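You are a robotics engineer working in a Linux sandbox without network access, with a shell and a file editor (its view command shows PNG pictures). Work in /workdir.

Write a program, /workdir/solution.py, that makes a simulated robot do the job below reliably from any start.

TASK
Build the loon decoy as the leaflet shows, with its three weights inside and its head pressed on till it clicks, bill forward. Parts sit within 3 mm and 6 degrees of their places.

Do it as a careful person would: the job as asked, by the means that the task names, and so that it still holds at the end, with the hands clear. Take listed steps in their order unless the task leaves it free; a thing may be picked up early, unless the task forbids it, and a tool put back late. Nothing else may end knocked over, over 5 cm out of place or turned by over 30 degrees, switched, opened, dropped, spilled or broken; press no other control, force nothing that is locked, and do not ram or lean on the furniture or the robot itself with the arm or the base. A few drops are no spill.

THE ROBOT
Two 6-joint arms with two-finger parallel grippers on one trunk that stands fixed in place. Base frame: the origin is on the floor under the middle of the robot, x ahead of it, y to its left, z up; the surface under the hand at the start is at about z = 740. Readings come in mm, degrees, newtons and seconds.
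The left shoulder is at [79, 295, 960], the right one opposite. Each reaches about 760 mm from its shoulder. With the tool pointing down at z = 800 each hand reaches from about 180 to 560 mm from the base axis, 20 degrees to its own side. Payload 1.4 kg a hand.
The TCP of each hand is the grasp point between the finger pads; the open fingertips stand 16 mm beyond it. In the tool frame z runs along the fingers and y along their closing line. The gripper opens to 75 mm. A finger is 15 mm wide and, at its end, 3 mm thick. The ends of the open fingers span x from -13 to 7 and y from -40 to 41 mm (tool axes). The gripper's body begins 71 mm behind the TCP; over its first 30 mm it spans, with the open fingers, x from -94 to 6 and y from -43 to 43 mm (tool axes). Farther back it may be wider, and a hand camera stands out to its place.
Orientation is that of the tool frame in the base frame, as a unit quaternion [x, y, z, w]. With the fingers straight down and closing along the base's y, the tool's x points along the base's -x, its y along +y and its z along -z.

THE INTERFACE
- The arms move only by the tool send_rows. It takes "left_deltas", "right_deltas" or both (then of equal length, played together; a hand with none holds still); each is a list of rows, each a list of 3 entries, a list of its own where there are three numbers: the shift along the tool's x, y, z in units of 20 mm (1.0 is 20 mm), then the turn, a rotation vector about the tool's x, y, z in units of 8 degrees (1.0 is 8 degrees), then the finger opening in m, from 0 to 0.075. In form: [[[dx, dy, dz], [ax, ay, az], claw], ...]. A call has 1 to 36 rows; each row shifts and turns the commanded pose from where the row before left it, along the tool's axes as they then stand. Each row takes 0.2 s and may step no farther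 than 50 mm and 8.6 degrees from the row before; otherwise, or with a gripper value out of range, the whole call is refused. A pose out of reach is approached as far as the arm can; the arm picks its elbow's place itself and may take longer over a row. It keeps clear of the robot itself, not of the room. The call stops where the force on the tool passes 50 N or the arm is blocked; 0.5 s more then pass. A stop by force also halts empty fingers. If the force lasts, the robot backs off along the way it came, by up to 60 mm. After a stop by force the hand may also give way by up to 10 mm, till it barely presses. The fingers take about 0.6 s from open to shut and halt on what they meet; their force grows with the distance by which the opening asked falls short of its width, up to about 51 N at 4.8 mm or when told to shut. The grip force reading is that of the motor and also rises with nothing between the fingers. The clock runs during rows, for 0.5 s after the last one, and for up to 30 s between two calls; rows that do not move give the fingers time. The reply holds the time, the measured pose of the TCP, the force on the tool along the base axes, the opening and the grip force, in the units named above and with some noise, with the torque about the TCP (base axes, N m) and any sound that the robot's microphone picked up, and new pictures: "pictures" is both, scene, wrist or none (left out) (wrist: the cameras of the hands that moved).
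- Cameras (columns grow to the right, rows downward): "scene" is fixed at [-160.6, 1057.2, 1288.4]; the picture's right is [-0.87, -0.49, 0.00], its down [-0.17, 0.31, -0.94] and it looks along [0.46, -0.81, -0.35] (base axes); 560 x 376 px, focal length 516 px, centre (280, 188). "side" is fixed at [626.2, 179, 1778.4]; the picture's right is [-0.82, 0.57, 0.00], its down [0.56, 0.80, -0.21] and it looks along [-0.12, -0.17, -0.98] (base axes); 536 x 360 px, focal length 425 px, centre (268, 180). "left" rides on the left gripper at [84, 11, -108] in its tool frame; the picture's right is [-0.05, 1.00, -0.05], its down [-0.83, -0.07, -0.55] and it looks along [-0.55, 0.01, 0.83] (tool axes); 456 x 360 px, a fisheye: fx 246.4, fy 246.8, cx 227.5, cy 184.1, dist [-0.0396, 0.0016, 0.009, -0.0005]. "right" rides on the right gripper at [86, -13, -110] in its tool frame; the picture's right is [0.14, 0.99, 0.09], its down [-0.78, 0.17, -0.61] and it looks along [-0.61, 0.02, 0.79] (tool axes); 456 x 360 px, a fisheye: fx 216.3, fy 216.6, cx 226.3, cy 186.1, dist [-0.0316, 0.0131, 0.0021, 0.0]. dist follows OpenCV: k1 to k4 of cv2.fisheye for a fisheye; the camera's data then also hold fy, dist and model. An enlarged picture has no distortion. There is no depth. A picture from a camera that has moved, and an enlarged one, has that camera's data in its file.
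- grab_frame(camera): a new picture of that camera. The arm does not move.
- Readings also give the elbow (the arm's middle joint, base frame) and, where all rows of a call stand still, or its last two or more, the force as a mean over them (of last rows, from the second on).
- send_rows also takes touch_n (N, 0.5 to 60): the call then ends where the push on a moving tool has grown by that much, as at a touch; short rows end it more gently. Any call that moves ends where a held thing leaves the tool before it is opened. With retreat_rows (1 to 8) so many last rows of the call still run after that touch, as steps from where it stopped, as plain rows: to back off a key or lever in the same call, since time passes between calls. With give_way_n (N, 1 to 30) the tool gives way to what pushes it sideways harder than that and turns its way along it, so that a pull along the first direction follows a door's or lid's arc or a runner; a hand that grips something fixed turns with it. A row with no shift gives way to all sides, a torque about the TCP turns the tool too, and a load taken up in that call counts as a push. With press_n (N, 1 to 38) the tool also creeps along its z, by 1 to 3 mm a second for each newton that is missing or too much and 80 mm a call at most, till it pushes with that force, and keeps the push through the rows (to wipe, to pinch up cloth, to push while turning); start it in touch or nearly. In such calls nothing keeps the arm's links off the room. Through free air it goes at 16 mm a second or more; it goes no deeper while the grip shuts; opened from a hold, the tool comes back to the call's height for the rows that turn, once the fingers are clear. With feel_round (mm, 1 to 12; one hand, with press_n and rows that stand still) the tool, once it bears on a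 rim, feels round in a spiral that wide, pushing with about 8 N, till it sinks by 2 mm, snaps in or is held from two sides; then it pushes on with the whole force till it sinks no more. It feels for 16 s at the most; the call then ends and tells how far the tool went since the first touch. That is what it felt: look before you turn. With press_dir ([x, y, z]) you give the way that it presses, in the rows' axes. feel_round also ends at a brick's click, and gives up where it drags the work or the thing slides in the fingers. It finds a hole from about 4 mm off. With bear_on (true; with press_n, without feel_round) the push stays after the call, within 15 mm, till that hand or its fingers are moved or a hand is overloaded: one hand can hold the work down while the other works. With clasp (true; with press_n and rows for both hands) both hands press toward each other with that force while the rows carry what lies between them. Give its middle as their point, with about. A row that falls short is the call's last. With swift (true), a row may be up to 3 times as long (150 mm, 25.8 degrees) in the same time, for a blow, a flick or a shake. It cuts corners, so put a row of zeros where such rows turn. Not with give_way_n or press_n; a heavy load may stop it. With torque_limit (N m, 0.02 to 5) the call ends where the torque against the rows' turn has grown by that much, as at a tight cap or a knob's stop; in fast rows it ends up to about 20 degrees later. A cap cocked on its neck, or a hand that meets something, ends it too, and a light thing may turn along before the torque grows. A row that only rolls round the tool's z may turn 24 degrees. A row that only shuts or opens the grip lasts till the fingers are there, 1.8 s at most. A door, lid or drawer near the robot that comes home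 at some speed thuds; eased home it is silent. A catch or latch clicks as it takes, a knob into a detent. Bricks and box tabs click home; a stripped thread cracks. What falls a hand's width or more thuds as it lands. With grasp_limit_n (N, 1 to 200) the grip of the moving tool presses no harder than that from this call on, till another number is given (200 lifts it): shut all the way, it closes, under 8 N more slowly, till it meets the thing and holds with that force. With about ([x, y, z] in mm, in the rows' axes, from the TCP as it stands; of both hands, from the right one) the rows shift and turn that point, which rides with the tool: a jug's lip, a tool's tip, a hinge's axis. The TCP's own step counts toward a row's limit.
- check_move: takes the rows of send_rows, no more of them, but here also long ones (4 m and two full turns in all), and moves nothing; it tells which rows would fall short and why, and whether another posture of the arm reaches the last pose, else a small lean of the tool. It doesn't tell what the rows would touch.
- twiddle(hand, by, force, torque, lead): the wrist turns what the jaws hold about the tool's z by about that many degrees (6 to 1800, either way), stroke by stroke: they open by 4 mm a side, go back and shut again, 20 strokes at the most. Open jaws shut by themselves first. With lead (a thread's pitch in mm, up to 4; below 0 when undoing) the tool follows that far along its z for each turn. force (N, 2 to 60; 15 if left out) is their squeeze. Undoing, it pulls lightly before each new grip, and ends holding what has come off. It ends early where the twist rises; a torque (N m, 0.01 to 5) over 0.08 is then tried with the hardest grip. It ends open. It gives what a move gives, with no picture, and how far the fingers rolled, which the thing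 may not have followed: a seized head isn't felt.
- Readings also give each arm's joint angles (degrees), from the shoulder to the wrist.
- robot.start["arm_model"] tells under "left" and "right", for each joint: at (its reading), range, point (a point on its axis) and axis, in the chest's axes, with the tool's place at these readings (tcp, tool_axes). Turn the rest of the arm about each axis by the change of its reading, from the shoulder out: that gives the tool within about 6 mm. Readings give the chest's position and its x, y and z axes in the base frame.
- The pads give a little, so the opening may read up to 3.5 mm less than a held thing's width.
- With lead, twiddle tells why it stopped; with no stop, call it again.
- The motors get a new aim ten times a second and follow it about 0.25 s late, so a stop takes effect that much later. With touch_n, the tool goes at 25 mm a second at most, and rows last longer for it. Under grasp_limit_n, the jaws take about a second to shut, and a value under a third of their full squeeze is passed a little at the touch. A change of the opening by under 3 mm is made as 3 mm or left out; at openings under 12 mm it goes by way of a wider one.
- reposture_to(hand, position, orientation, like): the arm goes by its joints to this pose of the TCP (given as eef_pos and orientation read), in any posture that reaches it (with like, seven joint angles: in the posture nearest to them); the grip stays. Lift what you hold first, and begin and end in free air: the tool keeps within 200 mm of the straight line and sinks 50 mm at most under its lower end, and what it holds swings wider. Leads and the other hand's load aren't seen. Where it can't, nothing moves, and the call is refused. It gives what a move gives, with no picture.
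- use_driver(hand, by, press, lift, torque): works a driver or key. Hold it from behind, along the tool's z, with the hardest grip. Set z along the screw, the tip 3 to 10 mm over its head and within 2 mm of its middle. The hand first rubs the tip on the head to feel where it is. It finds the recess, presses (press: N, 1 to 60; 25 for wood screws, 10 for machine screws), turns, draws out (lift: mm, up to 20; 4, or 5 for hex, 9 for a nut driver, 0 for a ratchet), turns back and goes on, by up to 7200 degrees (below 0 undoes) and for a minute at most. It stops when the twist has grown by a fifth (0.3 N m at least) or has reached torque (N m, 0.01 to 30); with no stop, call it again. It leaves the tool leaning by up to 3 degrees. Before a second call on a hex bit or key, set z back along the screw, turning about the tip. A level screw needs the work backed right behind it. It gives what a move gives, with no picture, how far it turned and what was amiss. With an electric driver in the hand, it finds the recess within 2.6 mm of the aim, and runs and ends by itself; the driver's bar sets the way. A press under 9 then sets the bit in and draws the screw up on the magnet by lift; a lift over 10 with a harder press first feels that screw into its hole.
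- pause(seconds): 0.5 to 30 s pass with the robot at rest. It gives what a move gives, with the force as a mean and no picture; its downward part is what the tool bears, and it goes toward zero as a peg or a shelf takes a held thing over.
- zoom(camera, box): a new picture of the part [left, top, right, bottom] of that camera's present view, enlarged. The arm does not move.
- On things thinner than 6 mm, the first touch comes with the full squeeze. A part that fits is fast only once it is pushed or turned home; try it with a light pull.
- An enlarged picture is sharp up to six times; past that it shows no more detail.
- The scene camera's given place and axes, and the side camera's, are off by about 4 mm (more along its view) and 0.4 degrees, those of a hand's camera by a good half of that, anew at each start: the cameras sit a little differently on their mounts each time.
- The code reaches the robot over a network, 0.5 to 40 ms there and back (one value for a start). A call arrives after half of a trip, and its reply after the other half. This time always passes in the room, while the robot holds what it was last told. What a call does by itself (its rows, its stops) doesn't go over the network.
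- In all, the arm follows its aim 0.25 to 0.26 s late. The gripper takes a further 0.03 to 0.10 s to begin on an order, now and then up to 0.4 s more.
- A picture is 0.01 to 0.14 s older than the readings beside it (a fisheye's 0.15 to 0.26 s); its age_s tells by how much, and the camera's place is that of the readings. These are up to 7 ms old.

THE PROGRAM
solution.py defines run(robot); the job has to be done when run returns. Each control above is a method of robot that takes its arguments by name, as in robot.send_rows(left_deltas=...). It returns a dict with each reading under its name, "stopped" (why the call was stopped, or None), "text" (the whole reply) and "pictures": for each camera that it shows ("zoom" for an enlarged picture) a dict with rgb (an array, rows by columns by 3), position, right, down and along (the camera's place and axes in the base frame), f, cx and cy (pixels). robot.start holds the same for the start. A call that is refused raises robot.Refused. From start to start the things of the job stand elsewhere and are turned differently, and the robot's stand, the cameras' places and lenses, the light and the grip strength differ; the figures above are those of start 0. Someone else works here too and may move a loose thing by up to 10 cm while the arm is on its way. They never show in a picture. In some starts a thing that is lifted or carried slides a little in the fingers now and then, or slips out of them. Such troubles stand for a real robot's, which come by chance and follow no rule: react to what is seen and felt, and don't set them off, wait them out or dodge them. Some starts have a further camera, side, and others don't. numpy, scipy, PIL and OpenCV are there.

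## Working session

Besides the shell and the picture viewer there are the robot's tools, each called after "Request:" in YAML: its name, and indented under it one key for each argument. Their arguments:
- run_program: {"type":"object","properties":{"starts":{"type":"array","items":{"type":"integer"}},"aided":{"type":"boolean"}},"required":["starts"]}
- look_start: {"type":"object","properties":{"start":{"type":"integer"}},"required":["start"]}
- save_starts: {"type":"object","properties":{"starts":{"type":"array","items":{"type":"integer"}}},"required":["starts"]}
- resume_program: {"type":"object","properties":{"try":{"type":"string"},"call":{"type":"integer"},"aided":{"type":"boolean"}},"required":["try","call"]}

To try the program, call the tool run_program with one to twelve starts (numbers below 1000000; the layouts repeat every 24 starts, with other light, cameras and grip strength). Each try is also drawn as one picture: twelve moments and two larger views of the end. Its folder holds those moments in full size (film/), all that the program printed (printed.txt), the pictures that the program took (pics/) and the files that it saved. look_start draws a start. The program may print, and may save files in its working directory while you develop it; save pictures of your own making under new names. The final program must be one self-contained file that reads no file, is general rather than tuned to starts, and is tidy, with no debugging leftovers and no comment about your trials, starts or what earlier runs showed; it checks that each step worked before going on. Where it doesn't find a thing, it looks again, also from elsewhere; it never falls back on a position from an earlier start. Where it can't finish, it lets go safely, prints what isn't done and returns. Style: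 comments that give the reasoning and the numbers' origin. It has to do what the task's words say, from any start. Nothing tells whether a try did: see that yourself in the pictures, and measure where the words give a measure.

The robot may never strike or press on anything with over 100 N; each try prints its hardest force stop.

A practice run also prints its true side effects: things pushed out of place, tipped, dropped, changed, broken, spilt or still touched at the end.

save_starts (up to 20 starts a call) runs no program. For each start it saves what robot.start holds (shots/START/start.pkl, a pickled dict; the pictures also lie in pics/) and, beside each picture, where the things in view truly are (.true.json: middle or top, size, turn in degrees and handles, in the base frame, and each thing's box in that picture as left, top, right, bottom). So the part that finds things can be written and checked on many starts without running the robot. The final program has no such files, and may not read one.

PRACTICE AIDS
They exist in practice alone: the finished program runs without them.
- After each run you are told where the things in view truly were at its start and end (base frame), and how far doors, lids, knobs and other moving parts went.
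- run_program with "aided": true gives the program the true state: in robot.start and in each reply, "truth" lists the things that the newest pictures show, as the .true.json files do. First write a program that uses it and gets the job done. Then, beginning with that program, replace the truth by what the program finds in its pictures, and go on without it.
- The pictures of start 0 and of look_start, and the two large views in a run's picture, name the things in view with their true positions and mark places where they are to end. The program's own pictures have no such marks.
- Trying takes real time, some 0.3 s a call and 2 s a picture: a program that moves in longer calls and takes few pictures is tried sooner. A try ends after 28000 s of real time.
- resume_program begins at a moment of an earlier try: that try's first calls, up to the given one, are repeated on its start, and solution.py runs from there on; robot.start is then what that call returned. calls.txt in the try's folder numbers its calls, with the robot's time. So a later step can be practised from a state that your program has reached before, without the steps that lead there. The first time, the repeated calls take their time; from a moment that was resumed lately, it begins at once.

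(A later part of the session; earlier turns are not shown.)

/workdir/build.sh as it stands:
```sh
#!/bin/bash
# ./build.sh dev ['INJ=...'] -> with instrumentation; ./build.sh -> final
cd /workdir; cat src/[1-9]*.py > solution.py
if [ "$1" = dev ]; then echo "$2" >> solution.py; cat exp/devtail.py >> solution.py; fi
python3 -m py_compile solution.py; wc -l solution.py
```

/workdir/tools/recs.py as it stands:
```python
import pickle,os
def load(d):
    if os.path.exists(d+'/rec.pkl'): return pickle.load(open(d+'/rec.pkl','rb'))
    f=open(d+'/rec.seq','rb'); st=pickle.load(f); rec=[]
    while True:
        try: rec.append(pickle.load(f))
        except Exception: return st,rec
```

```bash
cd /workdir && sed -n 60,165p runs/048_start270/log.txt | cut -c1-260
```

```text
      k19 head mm6 sup 0.99 sh 1.00 sur 1.7 [-0.2 -0.8 -0.1] [ 3.1  0.1 -1.7]
      k19 head mm6 sup 1.00 sh 1.00 sur 1.7 [-0.8 -0.7  0.4] [ 2.1 -4.8 -1.8]
      k19 head mm6 sup 1.00 sh 1.00 sur 2.0 [ 0.4 -0.8 -5.7] [ 5.1  9.9 -1.5]
      k19 head mm6 sup 1.00 sh 1.00 sur 1.7 [-0.8 -0.7  0.4] [ 2.1 -4.8 -1.8]
    FOUND head [ 304. -383.  757.] yaw -32 tilt 91
      k20 weight mm6 sup 0.99 sh 1.00 sur 0.2 [-0.6 -0.2  0.6] [ 0.1  0.1 -1.4]
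      k20 weight mm6 sup 0.99 sh 1.00 sur 0.2 [-0.4  0.6  0.8] [-0.   0.1 -1.4]
      k20 weight mm6 sup 0.99 sh 1.00 sur 0.2 [-0.6 -0.2  0.6] [ 0.1  0.1 -1.4]
    FOUND weight [ 330. -308.  737.] yaw -149 tilt 0
  look_over (610, 230) 410 0 False [c35 cpu18]
      k21 wing+ mm0 sup 0.29 sh 1.00 sur 1.1 [-0.2  1.4 -2.4] [ 1.1  1.1 -1.8]
      k21 wing+ mm45 sup 0.96 sh 1.00 sur 1.5 [  2.  -21.3  -4.5] [-1.9  0.1 -3.1]
      k21 back mm0 sup 0.98 sh 1.00 sur 1.0 [-2.3 -1.9 -1.6] [-0.3  0.3 -0.2]
      k22 dowel mm6 sup 1.00 sh 1.00 sur 2.5 [ 0.3 -0.2  0.7] [-0.1 -2.2  2.2]
      k22 dowel mm6 sup 1.00 sh 1.00 sur 2.4 [ 0.9 -0.3  1.2] [-0.2 -2.   1. ]
      k22 dowel mm6 sup 1.00 sh 1.00 sur 2.5 [ 0.3 -0.2  0.7] [-0.1 -2.2  2.2]
    FOUND dowel [562. 304. 737.] yaw -150 tilt 0
      k23 dowel mm6 sup 1.00 sh 1.00 sur 2.1 [ 1.  -0.8  1.3] [-0.9 -0.3 -1.2]
      k23 dowel mm6 sup 1.00 sh 1.00 sur 2.0 [ 1.2 -0.9  1.4] [-0.9 -0.3  0.4]
      k23 dowel mm6 sup 1.00 sh 1.00 sur 2.1 [ 1.  -0.8  1.3] [-0.9 -0.3 -1.2]
    FOUND dowel [604. 183. 738.] yaw -152 tilt 0
      k24 dowel mm6 sup 1.00 sh 1.00 sur 0.6 [-0.6  0.1 -1.5] [ 0.2 -0.1  1.8]
      k24 dowel mm6 sup 1.00 sh 1.00 sur 0.6 [-1.1  0.4 -1.5] [ 0.1 -0.1  1.8]
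      k24 dowel mm6 sup 1.00 sh 1.00 sur 0.6 [-0.6  0.1 -1.5] [ 0.2 -0.1  1.8]
    FOUND dowel [546. 259. 738.] yaw -148 tilt 0
      k25 dowel mm6 sup 0.25 sh 1.00 sur 0.6 [ 5.8 -1.3  0.1] [-0.2  0.1 -0.7]
      k25 dowel mm6 sup 0.17 sh 1.00 sur 0.3 [-0.1  0.  -0.3] [-0.   0.   3.1]
      k25 dowel mm6 sup 0.25 sh 1.00 sur 0.6 [ 5.8 -1.3  0.1] [-0.2  0.1 -0.7]
  look_over (450, 400) 410 0 False [c46 cpu19]
      k26 wing- mm0 sup 0.25 sh 1.00 sur 1.3 [-4.   3.5  0.5] [0.4 0.4 0.1]
      k26 wing- mm45 sup 0.95 sh 1.00 sur 3.1 [  1.3  -7.8 -10.6] [-0.9  1.1 -0.8]
      k27 dowel mm6 sup 1.00 sh 1.00 sur 1.1 [ 0.5 -1.3  0.3] [-0.3  0.4 -2.7]
      k27 dowel mm6 sup 1.00 sh 1.00 sur 1.1 [ 0.7 -1.6 -0.2] [-0.4  0.4 -2.5]
      k27 dowel mm6 sup 1.00 sh 1.00 sur 1.1 [ 0.5 -1.3  0.3] [-0.3  0.4 -2.7]
    FOUND dowel [443. 308. 737.] yaw -153 tilt 0
  look_over (340, 230) 410 0 False [c51 cpu20]
      k28 wing- mm0 sup 0.95 sh 1.00 sur 2.0 [5.4 3.7 3.1] [ 0.7 -0.4 -0.3]
ADVANCE wing+ [c55 cpu20]
  pick left [571. -21. 737.] yaw -83 tilt 0 | tool [565.  24. 762.] yaw -87 tilt 31 roll 7 pad [-40.    0.   12.5] slack 21 [c55 cpu25]
      k29 tips mm8 sup 0.94 sh 0.73 sur 0.4 [0.3 0.1 0. ] [ 0.1  0.  -0.1]
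      k29 back mm0 sup 0.96 sh 0.90 sur 2.0 [-2.3 -1.7  5.1] [-0.7  0.9  0.6]
      k29 collar mm0 sup 1.00 sh 1.00 sur 2.2 [-0.9 -0.7 -5.8] [ 0.4  0.7 -0.3]
      k29 wing+ mm0 sup 0.71 sh 1.00 sur 1.6 [-0.8  0.5 -0.5] [-0.  -0.2  0.1]
      k29 wing+ mm25 sup 0.70 sh 1.00 sur 1.6 [-0.8  0.4 -0.5] [ 0.  -0.2  0.1]
      k29 wing+ mm25L sup 0.72 sh 1.00 sur 0.8 [-0.8  0.4 -0.8] [-0.1 -0.3  0.2]
      k30 wing+ mm0 sup 0.85 sh 1.00 sur 3.0 [-2.1  0.4  0.9] [ 1.  -0.1  0. ]
      k31 wing+ mm0 sup 0.68 sh 1.00 sur 1.5 [ 2.4 -1.3  0.2] [ 0.1 -0.2 -0.1]
      k31 wing+ mm25 sup 0.66 sh 1.00 sur 1.5 [ 2.4 -1.3  0.1] [ 0.1 -0.2 -0.1]
      k31 wing+ mm25L sup 0.67 sh 1.00 sur 0.3 [ 2.5 -1.4 -0.1] [-0.  -0.1 -0.1]
      k32 wing+ mm0 sup 0.83 sh 1.00 sur 2.2 [ 2.  -1.4  0.9] [ 0.9 -0.3 -0.2]
    reach True [0.5 0.4 1.1] F [-0.7, 0.8, -0.1]
    ! stopped in row 2 (left hand): the force on the tool passed its limit at 50 N (the readings are from after the stop)
    LOSE wing+
  SETBACK the fingers missed the wing+ [c68 cpu25]
ADVANCE wing+ [c69 cpu25]
  look_over [570.  -18.9 737.2] 340 0 True [c69 cpu25]
      k33 wing- mm0 sup 0.91 sh 1.00 sur 1.5 [ 3.   2.1 -0.6] [ 0.8 -0.2 -0.3]
      k33 back mm0 sup 0.84 sh 1.00 sur 1.2 [ 0.5 -0.6 -2.6] [-0.1 -0.1  0.2]
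      k34 wing+ mm6 sup 0.97 sh 1.00 sur 1.3 [-0.1  0.1  1.3] [-0.5 -0.3 -0.2]
      k34 wing+ mm6 sup 0.97 sh 1.00 sur 1.4 [2.8 1.9 1.2] [-0.5 -0.3 -4.7]
      k34 wing+ mm6 sup 0.47 sh 1.00 sur 1.1 [-0.9  0.7 -2. ] [-2.3  5.5  1.9]
      k34 wing+ mm6 sup 0.31 sh 0.96 sur 0.9 [ 5.6 -4.  -0.6] [ 0.7  1.6 -0.9]
      k34 wing+ mm6 sup 0.25 sh 1.00 sur 1.7 [ 3.9  1.4 -0.3] [3.3 3.7 2.8]
      k34 wing+ mm6 sup 0.30 sh 0.96 sur 2.2 [-0.  -2.   1.1] [ 6.4 -5.6 -1.1]
      k34 wing+ mm6 sup 0.56 sh 0.96 sur 2.0 [-3.  -1.4  0.5] [-1.5 -5.3  5. ]
      k34 wing+ mm6 sup 0.51 sh 1.00 sur 0.7 [1.8 0.3 1.2] [-1.2 -4.3 -0.9]
      k34 wing+ mm6 sup 0.41 sh 1.00 sur 2.0 [-0.2  1.1 -0.5] [-0.6  6.3  1.3]
      k34 wing+ mm6 sup 0.97 sh 1.00 sur 1.3 [-0.1  0.1  1.3] [-0.5 -0.3 -0.2]
    FOUND wing+ [588. -21. 737.] yaw -85 tilt 0
  pick left [588. -21. 737.] yaw -85 tilt 0 | tool [583.  22. 759.] yaw 93 tilt 21 roll -7 pad [-40.    0.    9.5] slack 5 [c75 cpu36]
      k35 tips mm8 sup 0.87 sh 1.00 sur 0.3 [-0.1 -0.  -0.1] [0.  0.  0.1]
      k35 wing- mm0 sup 0.91 sh 0.85 sur 1.5 [ 1.1  0.7 -1.6] [ 0.4 -0.1 -0.2]
      k35 back mm0 sup 0.94 sh 0.74 sur 0.5 [-0.3 -0.3 -0.7] [ 0. -0. -0.]
      k35 wing+ mm0 sup 0.81 sh 0.97 sur 0.6 [-0.  -0.1 -0.1] [-0.2 -0.2 -0. ]
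      k36 wing+ mm0 sup 0.88 sh 0.92 sur 1.3 [-0.   0.2 -0.8] [-0.2 -0.2 -0.3]
    reach True [-0.5  0.6 -0.1] F [-2.9, 0.3, 1.4]
      k37 wing+ mm0 sup 0.82 sh 0.70 sur 1.2 [-0.9  0.4 -2.2] [ 2.3 -0.8 -0.2]
    width 31.8
  set_down [271.  30. 737.] yaw -120 tilt 0 | tool [292.  67. 759.] yaw 61 tilt 19 [c93 cpu36]
    reach True [ 0.1 -0.9  0.5] in hull [-138.8 -315.2   -0.2] F [-0.6, 1.2, 4.1]
ADVANCE wing+ [c98 cpu36]
  pick right [270.  29. 737.] yaw -120 tilt 0 | tool [275.  37. 759.] yaw 60 tilt 0 roll 0 pad [-10.    0.   12.5] slack 40 [c98 cpu37]
      k39 tips mm8 sup 0.97 sh 0.90 sur 0.2 [-0.1  0.  -0.1] [ 0. -0. -0.]
      k39 wing+ mm0 sup 0.70 sh 1.00 sur 1.4 [-6.9 -3.6 -0.9] [ 0.   0.5 -3.4]
      k39 wing+ mm25 sup 0.93 sh 1.00 sur 1.8 [-8.2 -3.   1.4] [ 0.4  0.3 -3.4]
      k40 wing+ mm0 sup 0.91 sh 1.00 sur 1.0 [-0.3  0.4  1.2] [ 0.1 -0.1  0. ]
    reach True [-0.5  0.7  0.4] F [-1.0, -0.4, 1.1]
    ! stopped in row 6 (right hand): the held thing left the tool
    LOSE wing+
  SETBACK the wing+ slipped out of the fingers [c111 cpu37]
ADVANCE wing+ [c112 cpu37]
  look_over [269.2  34.6 789.3] 340 0 True [c112 cpu37]
      k41 wing- mm0 sup 0.95 sh 1.00 sur 1.3 [-1.6 -2.3  1.3] [-0.2  0.5 -0.4]
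      k42 wing+ mm6 sup 0.95 sh 1.00 sur 2.6 [-0.3  0.1  3.2] [ 1.  -0.2 -0.1]
      k42 wing+ mm6 sup 0.95 sh 1.00 sur 2.6 [-0.2  0.1  3.2] [ 1.  -0.2 -2.3]
      k42 wing+ mm6 sup 0.58 sh 1.00 sur 2.4 [-4.3  5.8 -0.3] [-3.8 -1.5  0.8]
      k42 wing+ mm6 sup 0.36 sh 1.00 sur 0.6 [ 0.3 -0.7 -0.8] [ 0.2 -0.1  3.4]
      k42 wing+ mm6 sup 0.37 sh 0.93 sur 1.4 [-8.2 -0.8  0.3] [-3.9 -1.4  0.3]
      k42 wing+ mm6 sup 0.48 sh 0.94 sur 1.8 [9.6 0.3 0.7] [-5.1  2.3  2.5]
      k42 wing+ mm6 sup 0.42 sh 1.00 sur 2.0 [-1.5  2.4  1.3] [-5.9  2.3 -0.9]
      k42 wing+ mm6 sup 0.41 sh 1.00 sur 3.4 [ 2.  -4.6 -0.6] [ 9.6  2.3 -0.3]
      k42 wing+ mm6 sup 0.27 sh 1.00 sur 1.0 [-3.8 -2.2  1.6] [ 0.4 -0.2 -2.8]
      k42 wing+ mm6 sup 0.95 sh 1.00 sur 2.6 [-0.3  0.1  3.2] [ 1.  -0.2 -0.1]
    FOUND wing+ [262.  42. 737.] yaw -122 tilt 0
  pick right [262.  42. 737.] yaw -122 tilt 0 | tool [283.  75. 760.] yaw 58 tilt 5 roll -0 pad [-40.    0.   12.5] slack 42 [c117 cpu42]
      k43 tips mm8 sup 0.97 sh 0.95 sur 0.3 [-0.1  0.  -0. ] [ 0. -0. -0.]
```

```bash
cd /workdir && cat src/80_job.py
```

```text
# ---------------------------------------------------------------------------
# The job.
# ---------------------------------------------------------------------------
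PARK = np.array([-75.0, 0, 100, 70, 90, 0])  # joint angles with the hand high and out to its side
# Pictures of these spots, about 300 mm apart, overlap and cover the table as far as the arms reach.
LOOKOUTS = ((400, -50), (610, -80), (600, -380), (340, -380), (610, 230), (450, 400), (340, 230))
FRINGE = ((270, 90), (270, -160))  # from these, the camera sees in under the stand's plate
GUARD = 14  # N; a move that meets this much has touched something, as friction mostly reads less
CLICK = 44  # N; a push fit needs up to 32, friction adds to that, and the robot stops at 50


class Stuck(Exception):
    """The job can't go on."""


def lifted(T, mm):
    return shift(mm * Z) @ T


class Job:
    def __init__(self, robot):
        self.world = World(robot)
        self.decoy, self.table = self.world.decoy, self.world.table
        self.arm = self.world.arms[1]  # the arm at work; the other one is parked
        self.done = 0

    def held(self):
        return next((thing for thing in self.world.things if thing.carrier is self.arm), None)

    def clicked(self):
        return any(arm.clicked for arm in self.world.arms)

    # Moves ------------------------------------------------------------------

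    def check(self, arrived):
        """Raises a setback if a move was stopped, or if the load has left the fingers."""
        part = self.held()
        if part and self.arm.width < 8:
            self.world.lose(part)
            raise Setback(f"the {part.kind.name} slipped out of the fingers")
        if not arrived:
            raise Setback(self.arm.reply["stopped"])

    def travel(self, arm, T):
        """Goes up as far as needed, swings over and comes down to T."""
        path = plan_swing(self.world, arm, self.held() if arm is self.arm else None, T)
        up = arm.pose_at(path[0])
        if up[2, 3] > arm.pose[2, 3] + 2:
            self.check(arm.move(up))
        self.check(arm.follow(path[1:]))
        self.check(arm.move(T))

    def use(self, arm):
        """Makes arm the one at work and gets the other one out of its way."""
        for other in self.world.arms:
            if other is not arm:
                self.park(other)
        self.arm = arm

    def park(self, arm):
        if np.abs(arm.joints - PARK).max() > 5:
            self.travel(arm, arm.pose_at(np.r_[arm.joints[0], PARK[1:]]))
            self.check(arm.follow(np.linspace(arm.joints, PARK, 22)[1:]))

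    def reach(self, T, mm=2.5):
        """Goes slowly toward T until it is within mm. False if something is in the way."""
        arm = self.arm
        way, force = unit((T - arm.pose)[:3, 3]), arm.force
        for share in (1, 0.7, 0.7, 0.6, 0.6):
            before = arm.pose
            arrived = arm.move(between(before, T, share), 5, touch_n=GUARD)
            self.check(True)
            # A stop may be the joints' friction, so it only counts if the tool gets no farther.
            stopped = not arrived and norm((arm.pose - before)[:3, 3]) < 1.5
            left = (T - arm.pose)[:3, 3]
            if norm(left) < mm or stopped or dot(force - arm.force, way) > 0.6 * GUARD:
                break
        return dot(left, way) < 5

    # Looking ------------------------------------------------------------------

    def hover_over(self, spot, distance, yaw, slant=0):
        """Aims a hand's camera down at a spot of the table, with about this yaw and slant."""
        yaws, lean, toward = np.array(list(itertools.product(
            range(-120, 121, 30), range(0, 46, 9), range(0, 360, 30))), float).T
        # The spot is put well off the tool's z, where the fingers and their load don't hide it.
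        aside = 35 * (self.held() is not None) * (-1) ** (toward // 30)
        sights = (self.table.pose @ shift([*spot[:2], 0]) @ turn(Z, toward) @ turn(Y, lean)
                  @ shift(distance * Z) @ turn(Z, yaws - toward) @ turn(X, aside) @ turn(Y, 20)
                  @ DOWN)
        ways = []
        for arm in [self.arm] if self.held() else self.world.arms:
            tools = sights @ shift(-arm.camera[:3, 3])
            able = (arm.solve(tools)[1] > 5) & (tools[:, 2, 3] > self.table.pose[2, 3] + 165)
            cost = (np.abs(lean - slant) + 0.25 * np.abs(yaws - yaw) + 10 * (arm is not self.arm)
                    + 1000 * ~able)
            ways.append((cost.min(), arm, tools[cost.argmin()]))
        cost, arm, tool = min(ways, key=lambda way: way[0])
        if cost < 1000:
            self.use(arm)
            self.travel(arm, tool)
            arm.grip(0)

    def look_over(self, spot, distance, yaw, again):
        self.hover_over(spot, distance, yaw)
        self.world.search(self.arm, again)

    def survey(self):
        """Looks over the whole table for the parts, and for what else has to be kept clear of."""
        for arm in self.world.arms:
            self.world.calibrate(arm, arm.look())
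        for spot in LOOKOUTS:
            self.look_over(spot, 410, 0, False)
        self.find(HULL)
        self.world.things = [t for t in self.world.things if t.carrier or t.kind is not DOWEL]
        self.world.map_clutter()

    def find(self, kind):
        """A part of this kind. A lost one is sought where it was, then all over from two sides."""
        parts = [thing for thing in self.world.things if thing.kind is kind]
        near = [(part.last_place, distance, yaw, True) for distance, yaw in ((400, 90), (330, -90))
                for part in parts if part.last_place is not None]
        all_over = [(spot, distance, yaw, True)
                    for distance, yaw in ((350, -70), (330, 70)) for spot in FRINGE + LOOKOUTS]
        for lookout in near + all_over + [None]:
            found = [part for part in parts if part.carrier]
            if found:  # one that is already under way comes first
                return min(found, key=lambda part: part.carrier is self.table)
            if lookout:
                self.look_over(*lookout)
        raise Stuck(f"the {kind.name} is nowhere to be seen")

    def sight(self, view, thing):
        if not self.world.track(self.arm, view, thing):
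            self.world.lose(thing)
            raise Setback(f"the {thing.kind.name} isn't where it was")

    def sight_held(self, view):
        """Finds how the part sits in the fingers; it may have slid or swung since the last look."""
        arm, part = self.arm, self.held()
        self.check(True)
        if not self.world.track_held(arm, view, part) and self.world.visible(arm, view, part, 0.3):
            self.put_back()
            raise Setback(f"the {part.kind.name} isn't properly in the fingers")

    # Handling -------------------------------------------------------------------

    def approach(self, part, tool):
        """Brings the hand down to a pose that was planned at a part, steering by the part."""
        arm, relative = self.arm, inv(part.pose) @ tool
        self.travel(arm, lifted(tool, HOVER))
        view = arm.look()
        if arm.width > 20:
            self.world.calibrate(arm, view)
        self.world.glance(arm, view, but=part)
        for height in (35, 28):  # from here on, the fingertips pass by the part
            self.sight(view or arm.look(), part)
            step = step_between(tool, part.pose @ relative, np.zeros(3))
            if norm(step[:3]) > 12 or norm(step[3:]) > np.radians(10):
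                raise Setback(f"the {part.kind.name} lies otherwise than planned for")
            view, tool = None, part.pose @ relative
            arm.settle(lifted(tool, height), 3 if height > 30 else 1)
        if not self.reach(tool, 1.5):
            part.tried.append(tool)
            self.world.lose(part)
            raise Setback(f"the fingers met something on their way to the {part.kind.name}")

    def pick(self, part, arm, grasp, tool):
        """Takes a part and lifts it, with the fingers as wide open as the things around allow."""
        self.use(arm)
        width = min(part.kind.width, np.ptp(part.shape.points @ grasp[:3, 1]))
        room = Room(self.world, self.world.known())
        arm.opening = max(np.arange(width + 8, min(width + 27, 75), 3.0), key=lambda opening:
                          room.clearance(apply(tool, hand_points(opening))).min() + 0.02 * opening)
        self.approach(part, tool)
        part.tried.append(arm.pose)
        squarely = part.pose @ part.kind.alike @ grasp
        askew = degrees_between(tool[:3, 1], squarely[:, :3, 1]).min() > 4
        arm.grip(0)
        if askew and arm.width > width + 0.5:  # it has jammed aslant; a second bite straightens it
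            arm.grip(arm.width + 5)
            arm.grip(0)
        if not width - 6 < arm.width < width + 7:  # the pads give up to 3.5 mm, and parts taper
            arm.grip(width + 14)
            self.world.lose(part)
            raise Setback(f"the fingers missed the {part.kind.name}")
        doubt = 5 if askew else 2
        if part.kind is HEAD:  # the neck is round, so the pads don't change where the bill points
            twist = rotvec((inv(part.pose) @ part.tried[-1] @ inv(grasp))[:3, :3])[2]
            grasp, doubt = turn(Z, np.degrees(twist)) @ grasp, 1 if part.pose[2, 2] > 0.8 else doubt
        part.put(arm, inv(grasp), 2, doubt)
        self.check(arm.move(lifted(arm.pose, HOVER), 12))
        self.sight_held(arm.look())

    def release(self, spare):
        """Opens the fingers by spare mm, and gives the part time to come to rest."""
        self.arm.grip(self.arm.width + spare)
        self.arm.grip(self.arm.opening)

    def let_go(self, part, spare):
        """Opens the fingers from a part that is on the table."""
        arm = self.arm
        self.release(spare)
        self.world.lay(part, part.pose, 5, 6)
        # The head may cling to a pad and go aside with it. It is then wiped off on the table.
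        for _ in range(3 if part.kind is HEAD else 0):
            self.world.track(arm, arm.look(), part, 20)
            aside = (inv(arm.pose) @ part.pose)[1, 3]
            if abs(aside) < spare / 3:
                break
            self.check(arm.move(lifted(arm.pose, -10), 4))  # the soft arm makes about 10 N of this
            arm.grip(arm.opening + 8)
            self.check(arm.move(lifted(arm.pose, 12), 4))
            self.check(arm.move(arm.pose @ shift(aside * Y), 4))

    def withdraw(self, part):
        """Takes the open fingers away from a part without catching on it."""
        arm = self.arm
        step = way_out(part.kind, part.pose, arm.pose)
        if step.any():
            self.check(arm.move(shift(step) @ arm.pose, 9))
        self.check(arm.move(lifted(arm.pose, 55), 9))

    def set_down(self, tool):
        """Lowers the held part on to the table at about this pose of the tool, and lets it go."""
        arm, part = self.arm, self.held()
        lowest = apply(inv(self.table.pose) @ tool @ part.local, part.shape.points)[:, 2].min()
        self.check(arm.move(lifted(tool, 20 - lowest)))
        tipping = abs(tool[2, 1]) > 0.6
        self.reach(lifted(tool, -lowest + (2 if tipping else -0.5)))
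        self.let_go(part, 6 if tipping else 24 if part.kind is HEAD else 14)
        self.withdraw(part)
        if tipping:
            self.world.lose(part)  # it may have tipped either way

    def put_back(self):
        arm, part = self.arm, self.held()
        self.travel(arm, lifted(part.tried[-1], HOVER))
        self.reach(part.tried[-1])
        self.let_go(part, 20 if part.kind is HEAD else 14)
        self.world.lose(part)
        arm.move(lifted(arm.pose, HOVER), 10)

    def shove(self, part, arm, first, last, after):
        """Pushes a part along the table with the shut fingers."""
        self.use(arm)
        arm.opening = 0.0
        self.approach(part, first)
        self.reach(last @ inv(first) @ arm.pose)
        self.check(arm.move(shift(6 * unit((first - last)[:3, 3])) @ arm.pose))
        self.world.lay(part, after, 0, 0)
        self.world.lose(part)  # where it ended is only a guess
        self.check(arm.move(lifted(arm.pose, HOVER), 12))

    def tow(self, arm, first, last):
        """Draws the decoy along the table by its neck peg."""
        self.use(arm)
        arm.opening = 34.0
        self.approach(self.decoy, first)
        arm.grip(0)
        before = arm.pose
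        arm.move(last @ inv(first) @ before, 5, touch_n=2 * GUARD)
        self.world.lay(self.decoy, arm.pose @ inv(before) @ self.decoy.pose, 10, 8)
        self.release(22)
        self.check(arm.move(lifted(arm.pose, HOVER), 10))
        self.sight(arm.look(), self.decoy)

    def insert(self, part, seat, tool):
        """Steers the held part over its seat, with both in one picture, and lowers it in."""
        arm, kind, decoy = self.arm, part.kind, self.decoy
        planned = inv(decoy.pose) @ tool @ part.local
        seat = min(seat @ kind.alike, key=lambda T: np.abs(T - planned)[:3, :3].sum())
        early = (planned - seat)[2, 3]  # how far above its seat it is to be let go

        def aim(height, beyond=0):
            step = height * Z + beyond * unit(tool[:3, 0] * [1, 1, 0])
            return shift(step) @ decoy.pose @ seat @ inv(part.local)

        def height():
            return (inv(decoy.pose) @ part.pose - seat)[2, 3]

        self.travel(arm, aim(kind.entry + 35))
        for either in self.world.arms:
            either.clicked = False
        for beyond in (0, 0, 3, -3):  # the camera errs most along its line of sight
            for gap in (12, 5, 4, 4):  # look and correct, till the pegs' 2 mm chamfers do the rest
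                view = arm.look()
                self.sight_held(view)
                self.sight(view, decoy)
                if norm((aim(early) - tool)[:3, 3]) > 25 or arm.solve(aim(0))[1] < 0:
                    raise Setback("the way to the seat has changed")
                miss = norm((aim(height(), beyond) - arm.pose)[:3, 3])
                arm.settle(aim(kind.entry + gap, beyond))
                if gap < 12 and miss < 1.2:
                    break
            # All parts but the head are a loose fit and go down freely.
            down = self.reach(aim(early - 1.5, beyond)) and height() < early + 3
            decoy.doubt(1.5 * FLAT[0], FLAT[1])
            if down or kind is HEAD and height() < kind.entry - 5:
                view = arm.look()
                self.world.track(arm, view, decoy)
                self.world.track_held(arm, view, part)
                off = inv(decoy.pose @ seat) @ part.pose
                if height() < kind.entry - 4 and degrees_between(off[:3, 2], Z) < 12:
                    return seat
            lowest = arm.pose
            self.check(arm.move(lifted(lowest, kind.entry + 12 - height()), 6))
            part.put(arm, part.local, (3, 0.5, 3), (1, 8, 1))  # the knock may have turned it
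            if not self.world.track(arm, arm.look(), decoy):
                self.reach(lowest)  # the decoy has come up too, so the part is on its peg after all
                return seat
        self.put_back()
        raise Setback(f"the {kind.name} doesn't go on to its seat")

    def press(self, newtons):
        """Presses down on the decoy till it clicks. The soft arm adds about 1 N per mm asked.

        A weak catch takes up to 2 mm before the head is home, so a light push goes on a little.
        """
        arm, decoy, start, asked, further = self.arm, self.decoy, self.arm.pose, 0, 0
        goal, relative = start, inv(decoy.pose) @ start
        while arm.force[2] < newtons and asked < 2 * newtons:
            further += self.clicked()
            if further > 3 or further and arm.force[2] > 2 * GUARD:
                break
            if norm((arm.pose - goal)[:2, 3]) > 2:  # the hand gave way, and the decoy with it
                decoy.doubt(2 * FLAT[0], 1.5 * FLAT[1])
                self.world.track(arm, arm.look(), decoy)
                goal = pose((decoy.pose @ relative)[:3, :3], arm.pose[:3, 3])
            above = between(arm.pose, lifted(goal, (arm.pose - goal)[2, 3]), 0.6)
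            if not arm.move(lifted(above, -4)):
                return  # after a stop, the robot eases off by itself
            asked += 4
        arm.move(lifted(arm.pose, max(asked - (start - arm.pose)[2, 3], 0)), 5)

    def press_home(self, part, seat):
        """Presses the held head on. If it jams without a click, it is eased up and aimed anew."""
        arm, decoy = self.arm, self.decoy
        for _ in range(4):
            self.press(CLICK)
            if self.clicked():
                break
            self.check(arm.move(lifted(arm.pose, 6), 3))
            view = arm.look()
            decoy.doubt(3 * FLAT[0], 2 * FLAT[1])
            self.world.track(arm, view, decoy)
            self.world.track_held(arm, view, part)
            home = decoy.pose @ seat @ inv(part.local)
            self.reach(lifted(home, 10))
            self.reach(home)

    def tamp(self, part):
        """Presses on the top of a part on the decoy with the shut fingers."""
        arm, middle = self.arm, part.pose[:3, 3]
        top = shift([*middle[:2], apply(part.pose, part.shape.points)[:, 2].max()])
        tools = top @ np.array([tool for tool, _ in pinches([0], [14], range(0, 360, 30))])
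        cost = Room(self.world, self.world.known()).rate(arm, tools, 0)
        if np.isfinite(cost.min()):
            tool, arm.opening = tools[cost.argmin()], 0.0
            self.approach(self.decoy, tool)
            self.reach(lifted(tool, -12))
            self.press(CLICK if part.kind is HEAD else GUARD)
            self.check(arm.move(lifted(tool, HOVER)))

    def misfit(self, part, seat):
        """How far off its seat a new picture shows a part; 1 is the task's 3 mm or 6 degrees."""
        arm, view = self.arm, self.arm.look()
        part.put(self.decoy, seat, (1, 1, 3), 3)
        score = self.world.track(arm, view, self.decoy) and self.world.track(arm, view, part, 10)
        step = step_between(seat, part.local, part.shape.centre)
        unclear = (CLEAR - 0.1) / score if score else np.inf  # a part that leans fits poorly
        return max(norm(step[:3]) / 3, np.degrees(norm(step[3:])) / 6, unclear)

    def confirm(self, part):
        """Sees that a part on the decoy sits in its place, and counts it to the decoy."""
        decoy, kind, seat = self.decoy, part.kind, part.nominal
        if kind is HEAD and not self.clicked():
            self.tamp(part)
        misfits = [self.misfit(part, seat)]
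        for yaw in (0, 80, -80, 40):  # in doubt, look from other sides; then press it down lightly
            if min(misfits) > 1:
                if yaw < 0 and np.median(misfits) < 3 and kind is not HEAD:
                    self.tamp(part)
                self.hover_over(part.pose[:3, 3], 300, yaw, 27)
                misfits.append(self.misfit(part, seat))
        if min(misfits) > 1 and np.median(misfits) > 3 and not self.clicked():
            self.world.lose(part)
            raise Setback(f"the {kind.name} doesn't sit in its place")
        if kind is HEAD and not self.clicked():
            raise Stuck("the head doesn't click")
        if min(misfits) > 1:
            print(f"The {kind.name} may sit a little off its place.")
        decoy.shape += part.shape.moved(seat)
        self.world.things.remove(part)

    # The steps ------------------------------------------------------------------

    def free(self, part, seat, shove):
        """Shoves a part that no hand can take or, if that looks poor, tows the decoy away."""
        tow = (not shove or shove[0] > 0.7 * HOPELESS) and plan_tow(self.world, part, seat, 90)
        if tow:
            self.tow(*tow)
        elif shove:
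            self.shove(part, *shove[1:])
        else:
            raise Stuck(f"no hand can get at the {part.kind.name}")

    def advance(self, kind, seat):
        """Brings a part one stage nearer to its seat. True once it is there."""
        while self.world.missed:
            thing = self.world.missed.pop()
            if not thing.carrier:
                self.look_over(thing.last_place, 340, 0, True)
        self.find(HULL)
        part = self.find(kind)
        self.find(HULL)
        if part.carrier is self.decoy:
            self.confirm(part)
            return True
        plan = Plan(self.world, part, seat)
        if part is not self.held():
            tow = plan.onward.min() > 60 and plan_tow(self.world, part, seat, 0)
            if tow:
                self.tow(*tow)
                return False
            pick = plan.pick()
            if not pick:
                self.free(part, seat, plan.shove())
                return False
            self.pick(part, *pick)
        if not self.decoy.carrier:
            return False
        to_seat, tool = plan.place(self.arm)
        if tool is None:
            self.put_back()
        elif to_seat:
            seat = self.insert(part, seat, tool)
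            if kind is HEAD:
                self.press_home(part, seat)
            self.release(20 if kind is HEAD else 8)
            part.put(self.decoy, seat, 0, 0)
            self.withdraw(part)
        else:
            self.travel(self.arm, lifted(tool, HOVER))
            self.sight_held(self.arm.look())
            self.set_down(tool)
        return False

    def back_off(self):
        """Gets the hand up and away from whatever it was doing."""
        arm = self.arm
        arm.move(lifted(arm.pose, max(self.table.pose[2, 3] + 130 - arm.pose[2, 3], 10)), 10)

    def build(self):
        self.survey()
        for kind, seat in STEPS:
            for _ in range(24):  # a part takes two to five stages, and as many after each mishap
                try:
                    if self.advance(kind, shift(seat)):
                        break
                except Setback as setback:
                    print(f"Trying again: {setback}")
                    self.back_off()
            else:
                raise Stuck(f"the {kind.name} could not be fitted")
            self.done += 1

    def finish(self):
        """Lays down what is still held, and gets the hand clear."""
        if self.held():
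            self.put_back()
        self.back_off()
        self.park(self.arm)
```

```bash
cd /workdir && sed -n 58,72p runs/048_start270/calls.txt | cut -c1-420; cat tools/tr.py | head -30; python3 tools/tr.py 048_start270 wing+ left 60 70 2>&1 | tail -20; cat src/50_arm.py
```

```text
58 90.0 s send_rows
59 90.4 s zoom
60 91.3 s send_rows
61 92.1 s send_rows
62 92.3 s zoom
63 93.0 s send_rows
64 93.8 s send_rows
65 95.7 s send_rows
66 96.5 s send_rows
67 97.5 s send_rows
68 98.8 s send_rows
69 101.4 s send_rows
70 109.2 s send_rows
71 110.8 s send_rows
72 111.5 s send_rows
import sys; sys.path.insert(0,'/workdir/tools')
import recs, numpy as np, glob
st,rec=recs.load(glob.glob('/workdir/runs/'+sys.argv[1])[0]); name,s,a,b=sys.argv[2:6]
for i in range(int(a)-1,min(int(b),len(rec))):
    n,r,t=rec[i]
    if n=='zoom': continue
    h=[(np.int32(x['centre']).tolist(),x.get('yaw'),x.get('tilt')) for x in t or [] if name in x['name']]
    print(i+1,r[s+'_eef_pos'],r[s+'_grip_width'],r[s+'_grasp_force'],np.int32(r[s+'_wrist_force']),*h,*[l for l in r['text'].split('\n') if 'heard' in l])
60 [565.0, 28.2, 793.7] 58.1 0.0 [ 5 -2  0]
61 [564.8, 28.3, 793.4] 58.1 0.1 [ 5 -2  0]
63 [563.2, 28.0, 789.8] 58.1 0.1 [ 6 -2 -1]
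64 [562.8, 28.6, 788.8] 58.1 0.0 [ 4 -1 -1]
65 [564.2, 29.1, 763.3] 58.1 0.1 [ 4 -1  0]
66 [563.0, 28.5, 762.0] 58.1 0.0 [0 0 0]
67 [566.7, 25.1, 773.4] 8.0 51.9 [4 0 2]
68 [564.4, 24.9, 773.4] 45.9 0.1 [-1  2  0]
69 [565.6, 25.2, 859.6] 45.9 0.1 [-2  1 -1]
70 [538.9, 30.0, 938.9] 45.9 0.0 [-3  0 -1]
# ---------------------------------------------------------------------------
# What is known: one Kalman filter holds the arms' errors, the table's height and the places of
# the things. Every look at a thing that lies flat on the table thus also calibrates the arm.
# ---------------------------------------------------------------------------
class Estimate:
    def __init__(self):
        self.x, self.covariance = np.zeros(0), np.zeros((0, 0))

    def add(self, values, sigmas):
        """Takes on new unknowns and returns their slots."""
        slots = len(self.x) + np.arange(len(sigmas))
        self.x = np.pad(self.x, (0, len(slots)))
        self.covariance = np.pad(self.covariance, (0, len(slots)))
        self.reset(slots, values, sigmas)
        return slots

    def reset(self, slots, values, sigmas):
        self.x[slots] = values
        self.covariance[slots] = self.covariance[:, slots] = 0
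        self.covariance[slots, slots] = np.square(sigmas)

    def fade(self, slots, kept, sigmas):
        """Keeps only a share of what is known of errors that change by themselves."""
        self.x[slots] *= kept
        self.covariance[slots] *= kept
        self.covariance[:, slots] *= kept
        self.covariance[slots, slots] += (1 - kept ** 2) * np.square(sigmas)

    def slopes(self, predict, slots, pivot):
        """How the pose that predict() gives changes with each unknown."""
        mean, H = predict(), np.zeros((6, len(self.x)))
        for slot in slots:
            self.x[slot] += 0.01
            H[:, slot] = step_between(mean, predict(), pivot) / 0.01
            self.x[slot] -= 0.01
        return H

    def update(self, H, prior, step, weight):
        """Takes in a fit that ended a step away from its prior, with the picture's weight."""
        link = self.covariance @ H.T
        self.x += link @ np.linalg.solve(prior, step)
        self.covariance -= link @ weight @ inv(np.eye(6) + prior @ weight) @ link.T
        self.covariance = (self.covariance + self.covariance.T) / 2


class Setback(Exception):
    """A step didn't work; it can be tried again after a new look."""


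# How much an arm's errors change with its posture: six joints (degrees) and a shift (mm).
PLAY = [0.15, 0.15, 0.25, 0.5, 0.5, 0.5, 0.8, 0.8, 0.8]


class Arm:
    """One arm with its hand. It takes true poses and turns them into what its motors read."""

    def __init__(self, robot, side, estimate):
        self.robot, self.side, self.estimate = robot, side, estimate
        self.chain = Chain(robot.start, side)
        # Unknown are the joints' offsets and the hand's shift, their play, and the camera's shift.
        # The sizes add up to the "some millimetres and 2 to 6 degrees" of the robot's description.
        self.slots = estimate.add(0, [0.7, 0.7, 1.2, 3, 2, 2, 3, 3, 5] + PLAY + [2.5, 2.5, 3])
        self.clicked = False
        self.read(robot.start)
        self.opening, self.last_look = 75.0, self.joints
        self.mount = inv(self.reading) @ View(robot.start["pictures"][side]).pose

    def read(self, reply):
        self.reply = reply
        self.reading = pose(Rotation.from_quat(reply[self.side + "_orientation"]).as_matrix(),
                            reply[self.side + "_eef_pos"])
        self.joints = self.chain.inverse(self.reading)[0]
        self.width = reply[self.side + "_grip_width"]
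        self.force = np.array(reply[self.side + "_wrist_force"])
        self.clicked |= bool(re.search("heard:.*(snap|click)", reply["text"]))

    def errors(self):
        """The joints' offsets, and a shift that leaves the hand's first place nearly as read."""
        offsets, moved = np.split(self.estimate.x[self.slots[:18]].reshape(2, 9).sum(0), [6])
        swung = self.chain.forward(self.chain.at + offsets) - self.chain.home
        return offsets, moved - swung[:3, 3]

    def pose_at(self, joints):
        offsets, moved = self.errors()
        return shift(moved) @ self.chain.forward(joints + offsets)

    @property
    def pose(self):
        return self.pose_at(self.joints)

    @property
    def camera(self):
        """The camera's pose in the tool's frame."""
        return shift(self.estimate.x[self.slots[18:]]) @ self.mount

    def solve(self, T):
        """The joint readings that give true tool poses T, and their slack."""
        offsets, moved = self.errors()
        joints, stretch = self.chain.inverse(shift(-moved) @ T)
        return joints - offsets, self.chain.slack(joints - offsets, stretch)

    def follow(self, path, rest=0, **options):
        """Goes through a list of joint readings, then rests some rows. False if it is stopped.

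        Rows add to the commanded pose and the path starts at the measured one, so each move also
        makes up for the way by which the soft joints had fallen short.
        """
        poses = self.chain.forward(np.vstack([self.joints, *path]))
        rows = []
        for step in inv(poses[:-1]) @ poses[1:]:
            swing = rotvec(step[:3, :3])
            # A row may step 50 mm and 8.6 degrees, and is given in units of 20 mm and 8 degrees.
            count = int(max(norm(step[:3, 3]) / 45, np.degrees(norm(swing)) / 8)) + 1
            rows += [[(step[:3, 3] @ rot(swing * k / count) / count / 20).tolist(),
                      (np.degrees(swing) / count / 8).tolist()] for k in range(count)]
        rows = [row + [self.opening / 1000] for row in rows + [[[0, 0, 0], [0, 0, 0]]] * rest]
        for first in range(0, len(rows), 36):
            self.read(self.robot.send_rows(**{self.side + "_deltas": rows[first:first + 36]},
                                           **options))
            if self.reply["stopped"]:
                return False
        return True

    def move(self, T, pace=20, rest=0, **options):
        """Goes straight to T, at pace mm a row."""
        step = step_between(self.pose, T, np.zeros(3))
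        count = int(max(norm(step[:3]), 200 * norm(step[3:])) / pace) + 1
        line = between(self.pose, T, np.arange(1, count + 1) / count)
        return self.follow(self.solve(line)[0], rest, **options)

    def settle(self, T, mm=0.7):
        """Closes in on T. The joints stick and then jump, so corrections are made only in part."""
        for share in (1, 0.7, 0.7, 0.6, 0.6, 0.5, 0.5):
            if norm((T - self.pose)[:3, 3]) < mm:
                break
            if not self.move(between(self.pose, T, share)):
                raise Setback("the arm was stopped: " + self.reply["stopped"])

    def grip(self, opening):
        """Sets the opening. The fingers may start 0.5 s late, and then need 0.6 s."""
        self.opening = float(np.clip(opening, 0, 75))
        self.follow([], rest=3)

    def look(self):
        """A picture from the hand, after a rest because the pictures lag behind the readings."""
        self.follow([], rest=1, pictures="wrist")
        # What was learnt about the play holds only for postures within some 60 degrees.
        kept = 0.97 * np.exp(-norm(self.joints - self.last_look) / 60)
        self.estimate.fade(self.slots[9:18], kept, PLAY)
        self.last_look = self.joints
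        return View(self.reply["pictures"][self.side])

    def zoom(self, view, points):
        """An enlarged picture of these points of the camera's frame."""
        uv = np.clip(view.project(points), 0, view.size)
        half = np.maximum(np.ptp(uv, axis=0) / 2 + 12, 30)
        middle = (uv.min(0) + uv.max(0)) / 2
        area = np.clip([middle - half, middle + half], 0, view.size).ravel()
        return View(self.robot.zoom(camera=self.side, box=area.tolist())["pictures"]["zoom"])
```

View /workdir/runs/048_start270/k032.jpg

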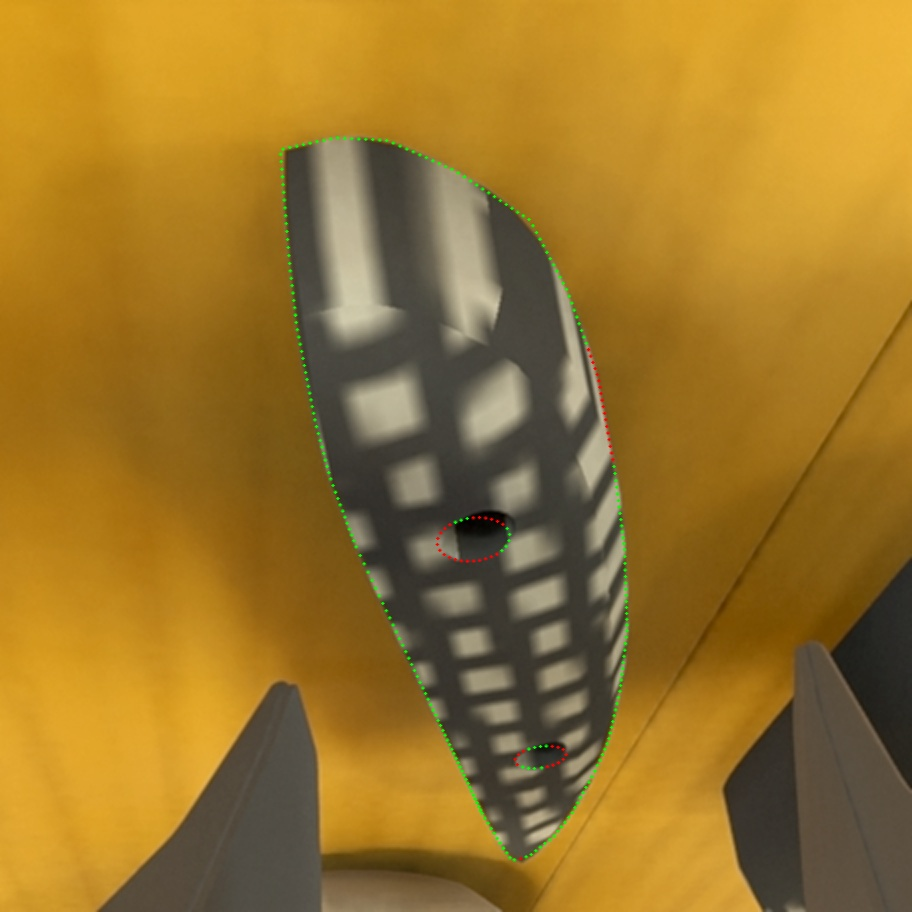

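```bash
cd /workdir && ./build.sh && awk 'length>100' solution.py | wc -l; grep -n -i "truth\|open(\|pickle\|imwrite\|debug\|start [0-9]\|trial\|earlier run" solution.py; grep -n "print(" solution.py; cp solution.py exp/final_049.py; cd /tmp/sm && timeout 500 python3 /workdir/tools/smoke.py 2>&1 | tail -5
```

```text
2053 solution.py
0
771:        """Sets the opening. The fingers may start 0.5 s late, and then need 0.6 s."""
1957:            print(f"The {kind.name} may sit a little off its place.")
2027:                    print(f"Trying again: {setback}")
2047:        print(f"Not finished: {reason}. Still to fit: {left}.")
2053:            print(f"The hand isn't clear yet: {reason}.")
/workdir/tools/smoke.py:27: SyntaxWarning: invalid escape sequence '\^'
  os.system("grep -E 'FOUND|SEATED|SETB|STUCK' log.txt | awk '{print $1,$2}' | tr '\n' ' '; echo; grep -A60 CRASH log.txt | grep -v '\^\^' | tail -12 | cut -c1-160")
FOUND wing+ FOUND hull FOUND collar FOUND weight FOUND dowel FOUND dowel FOUND dowel 
```

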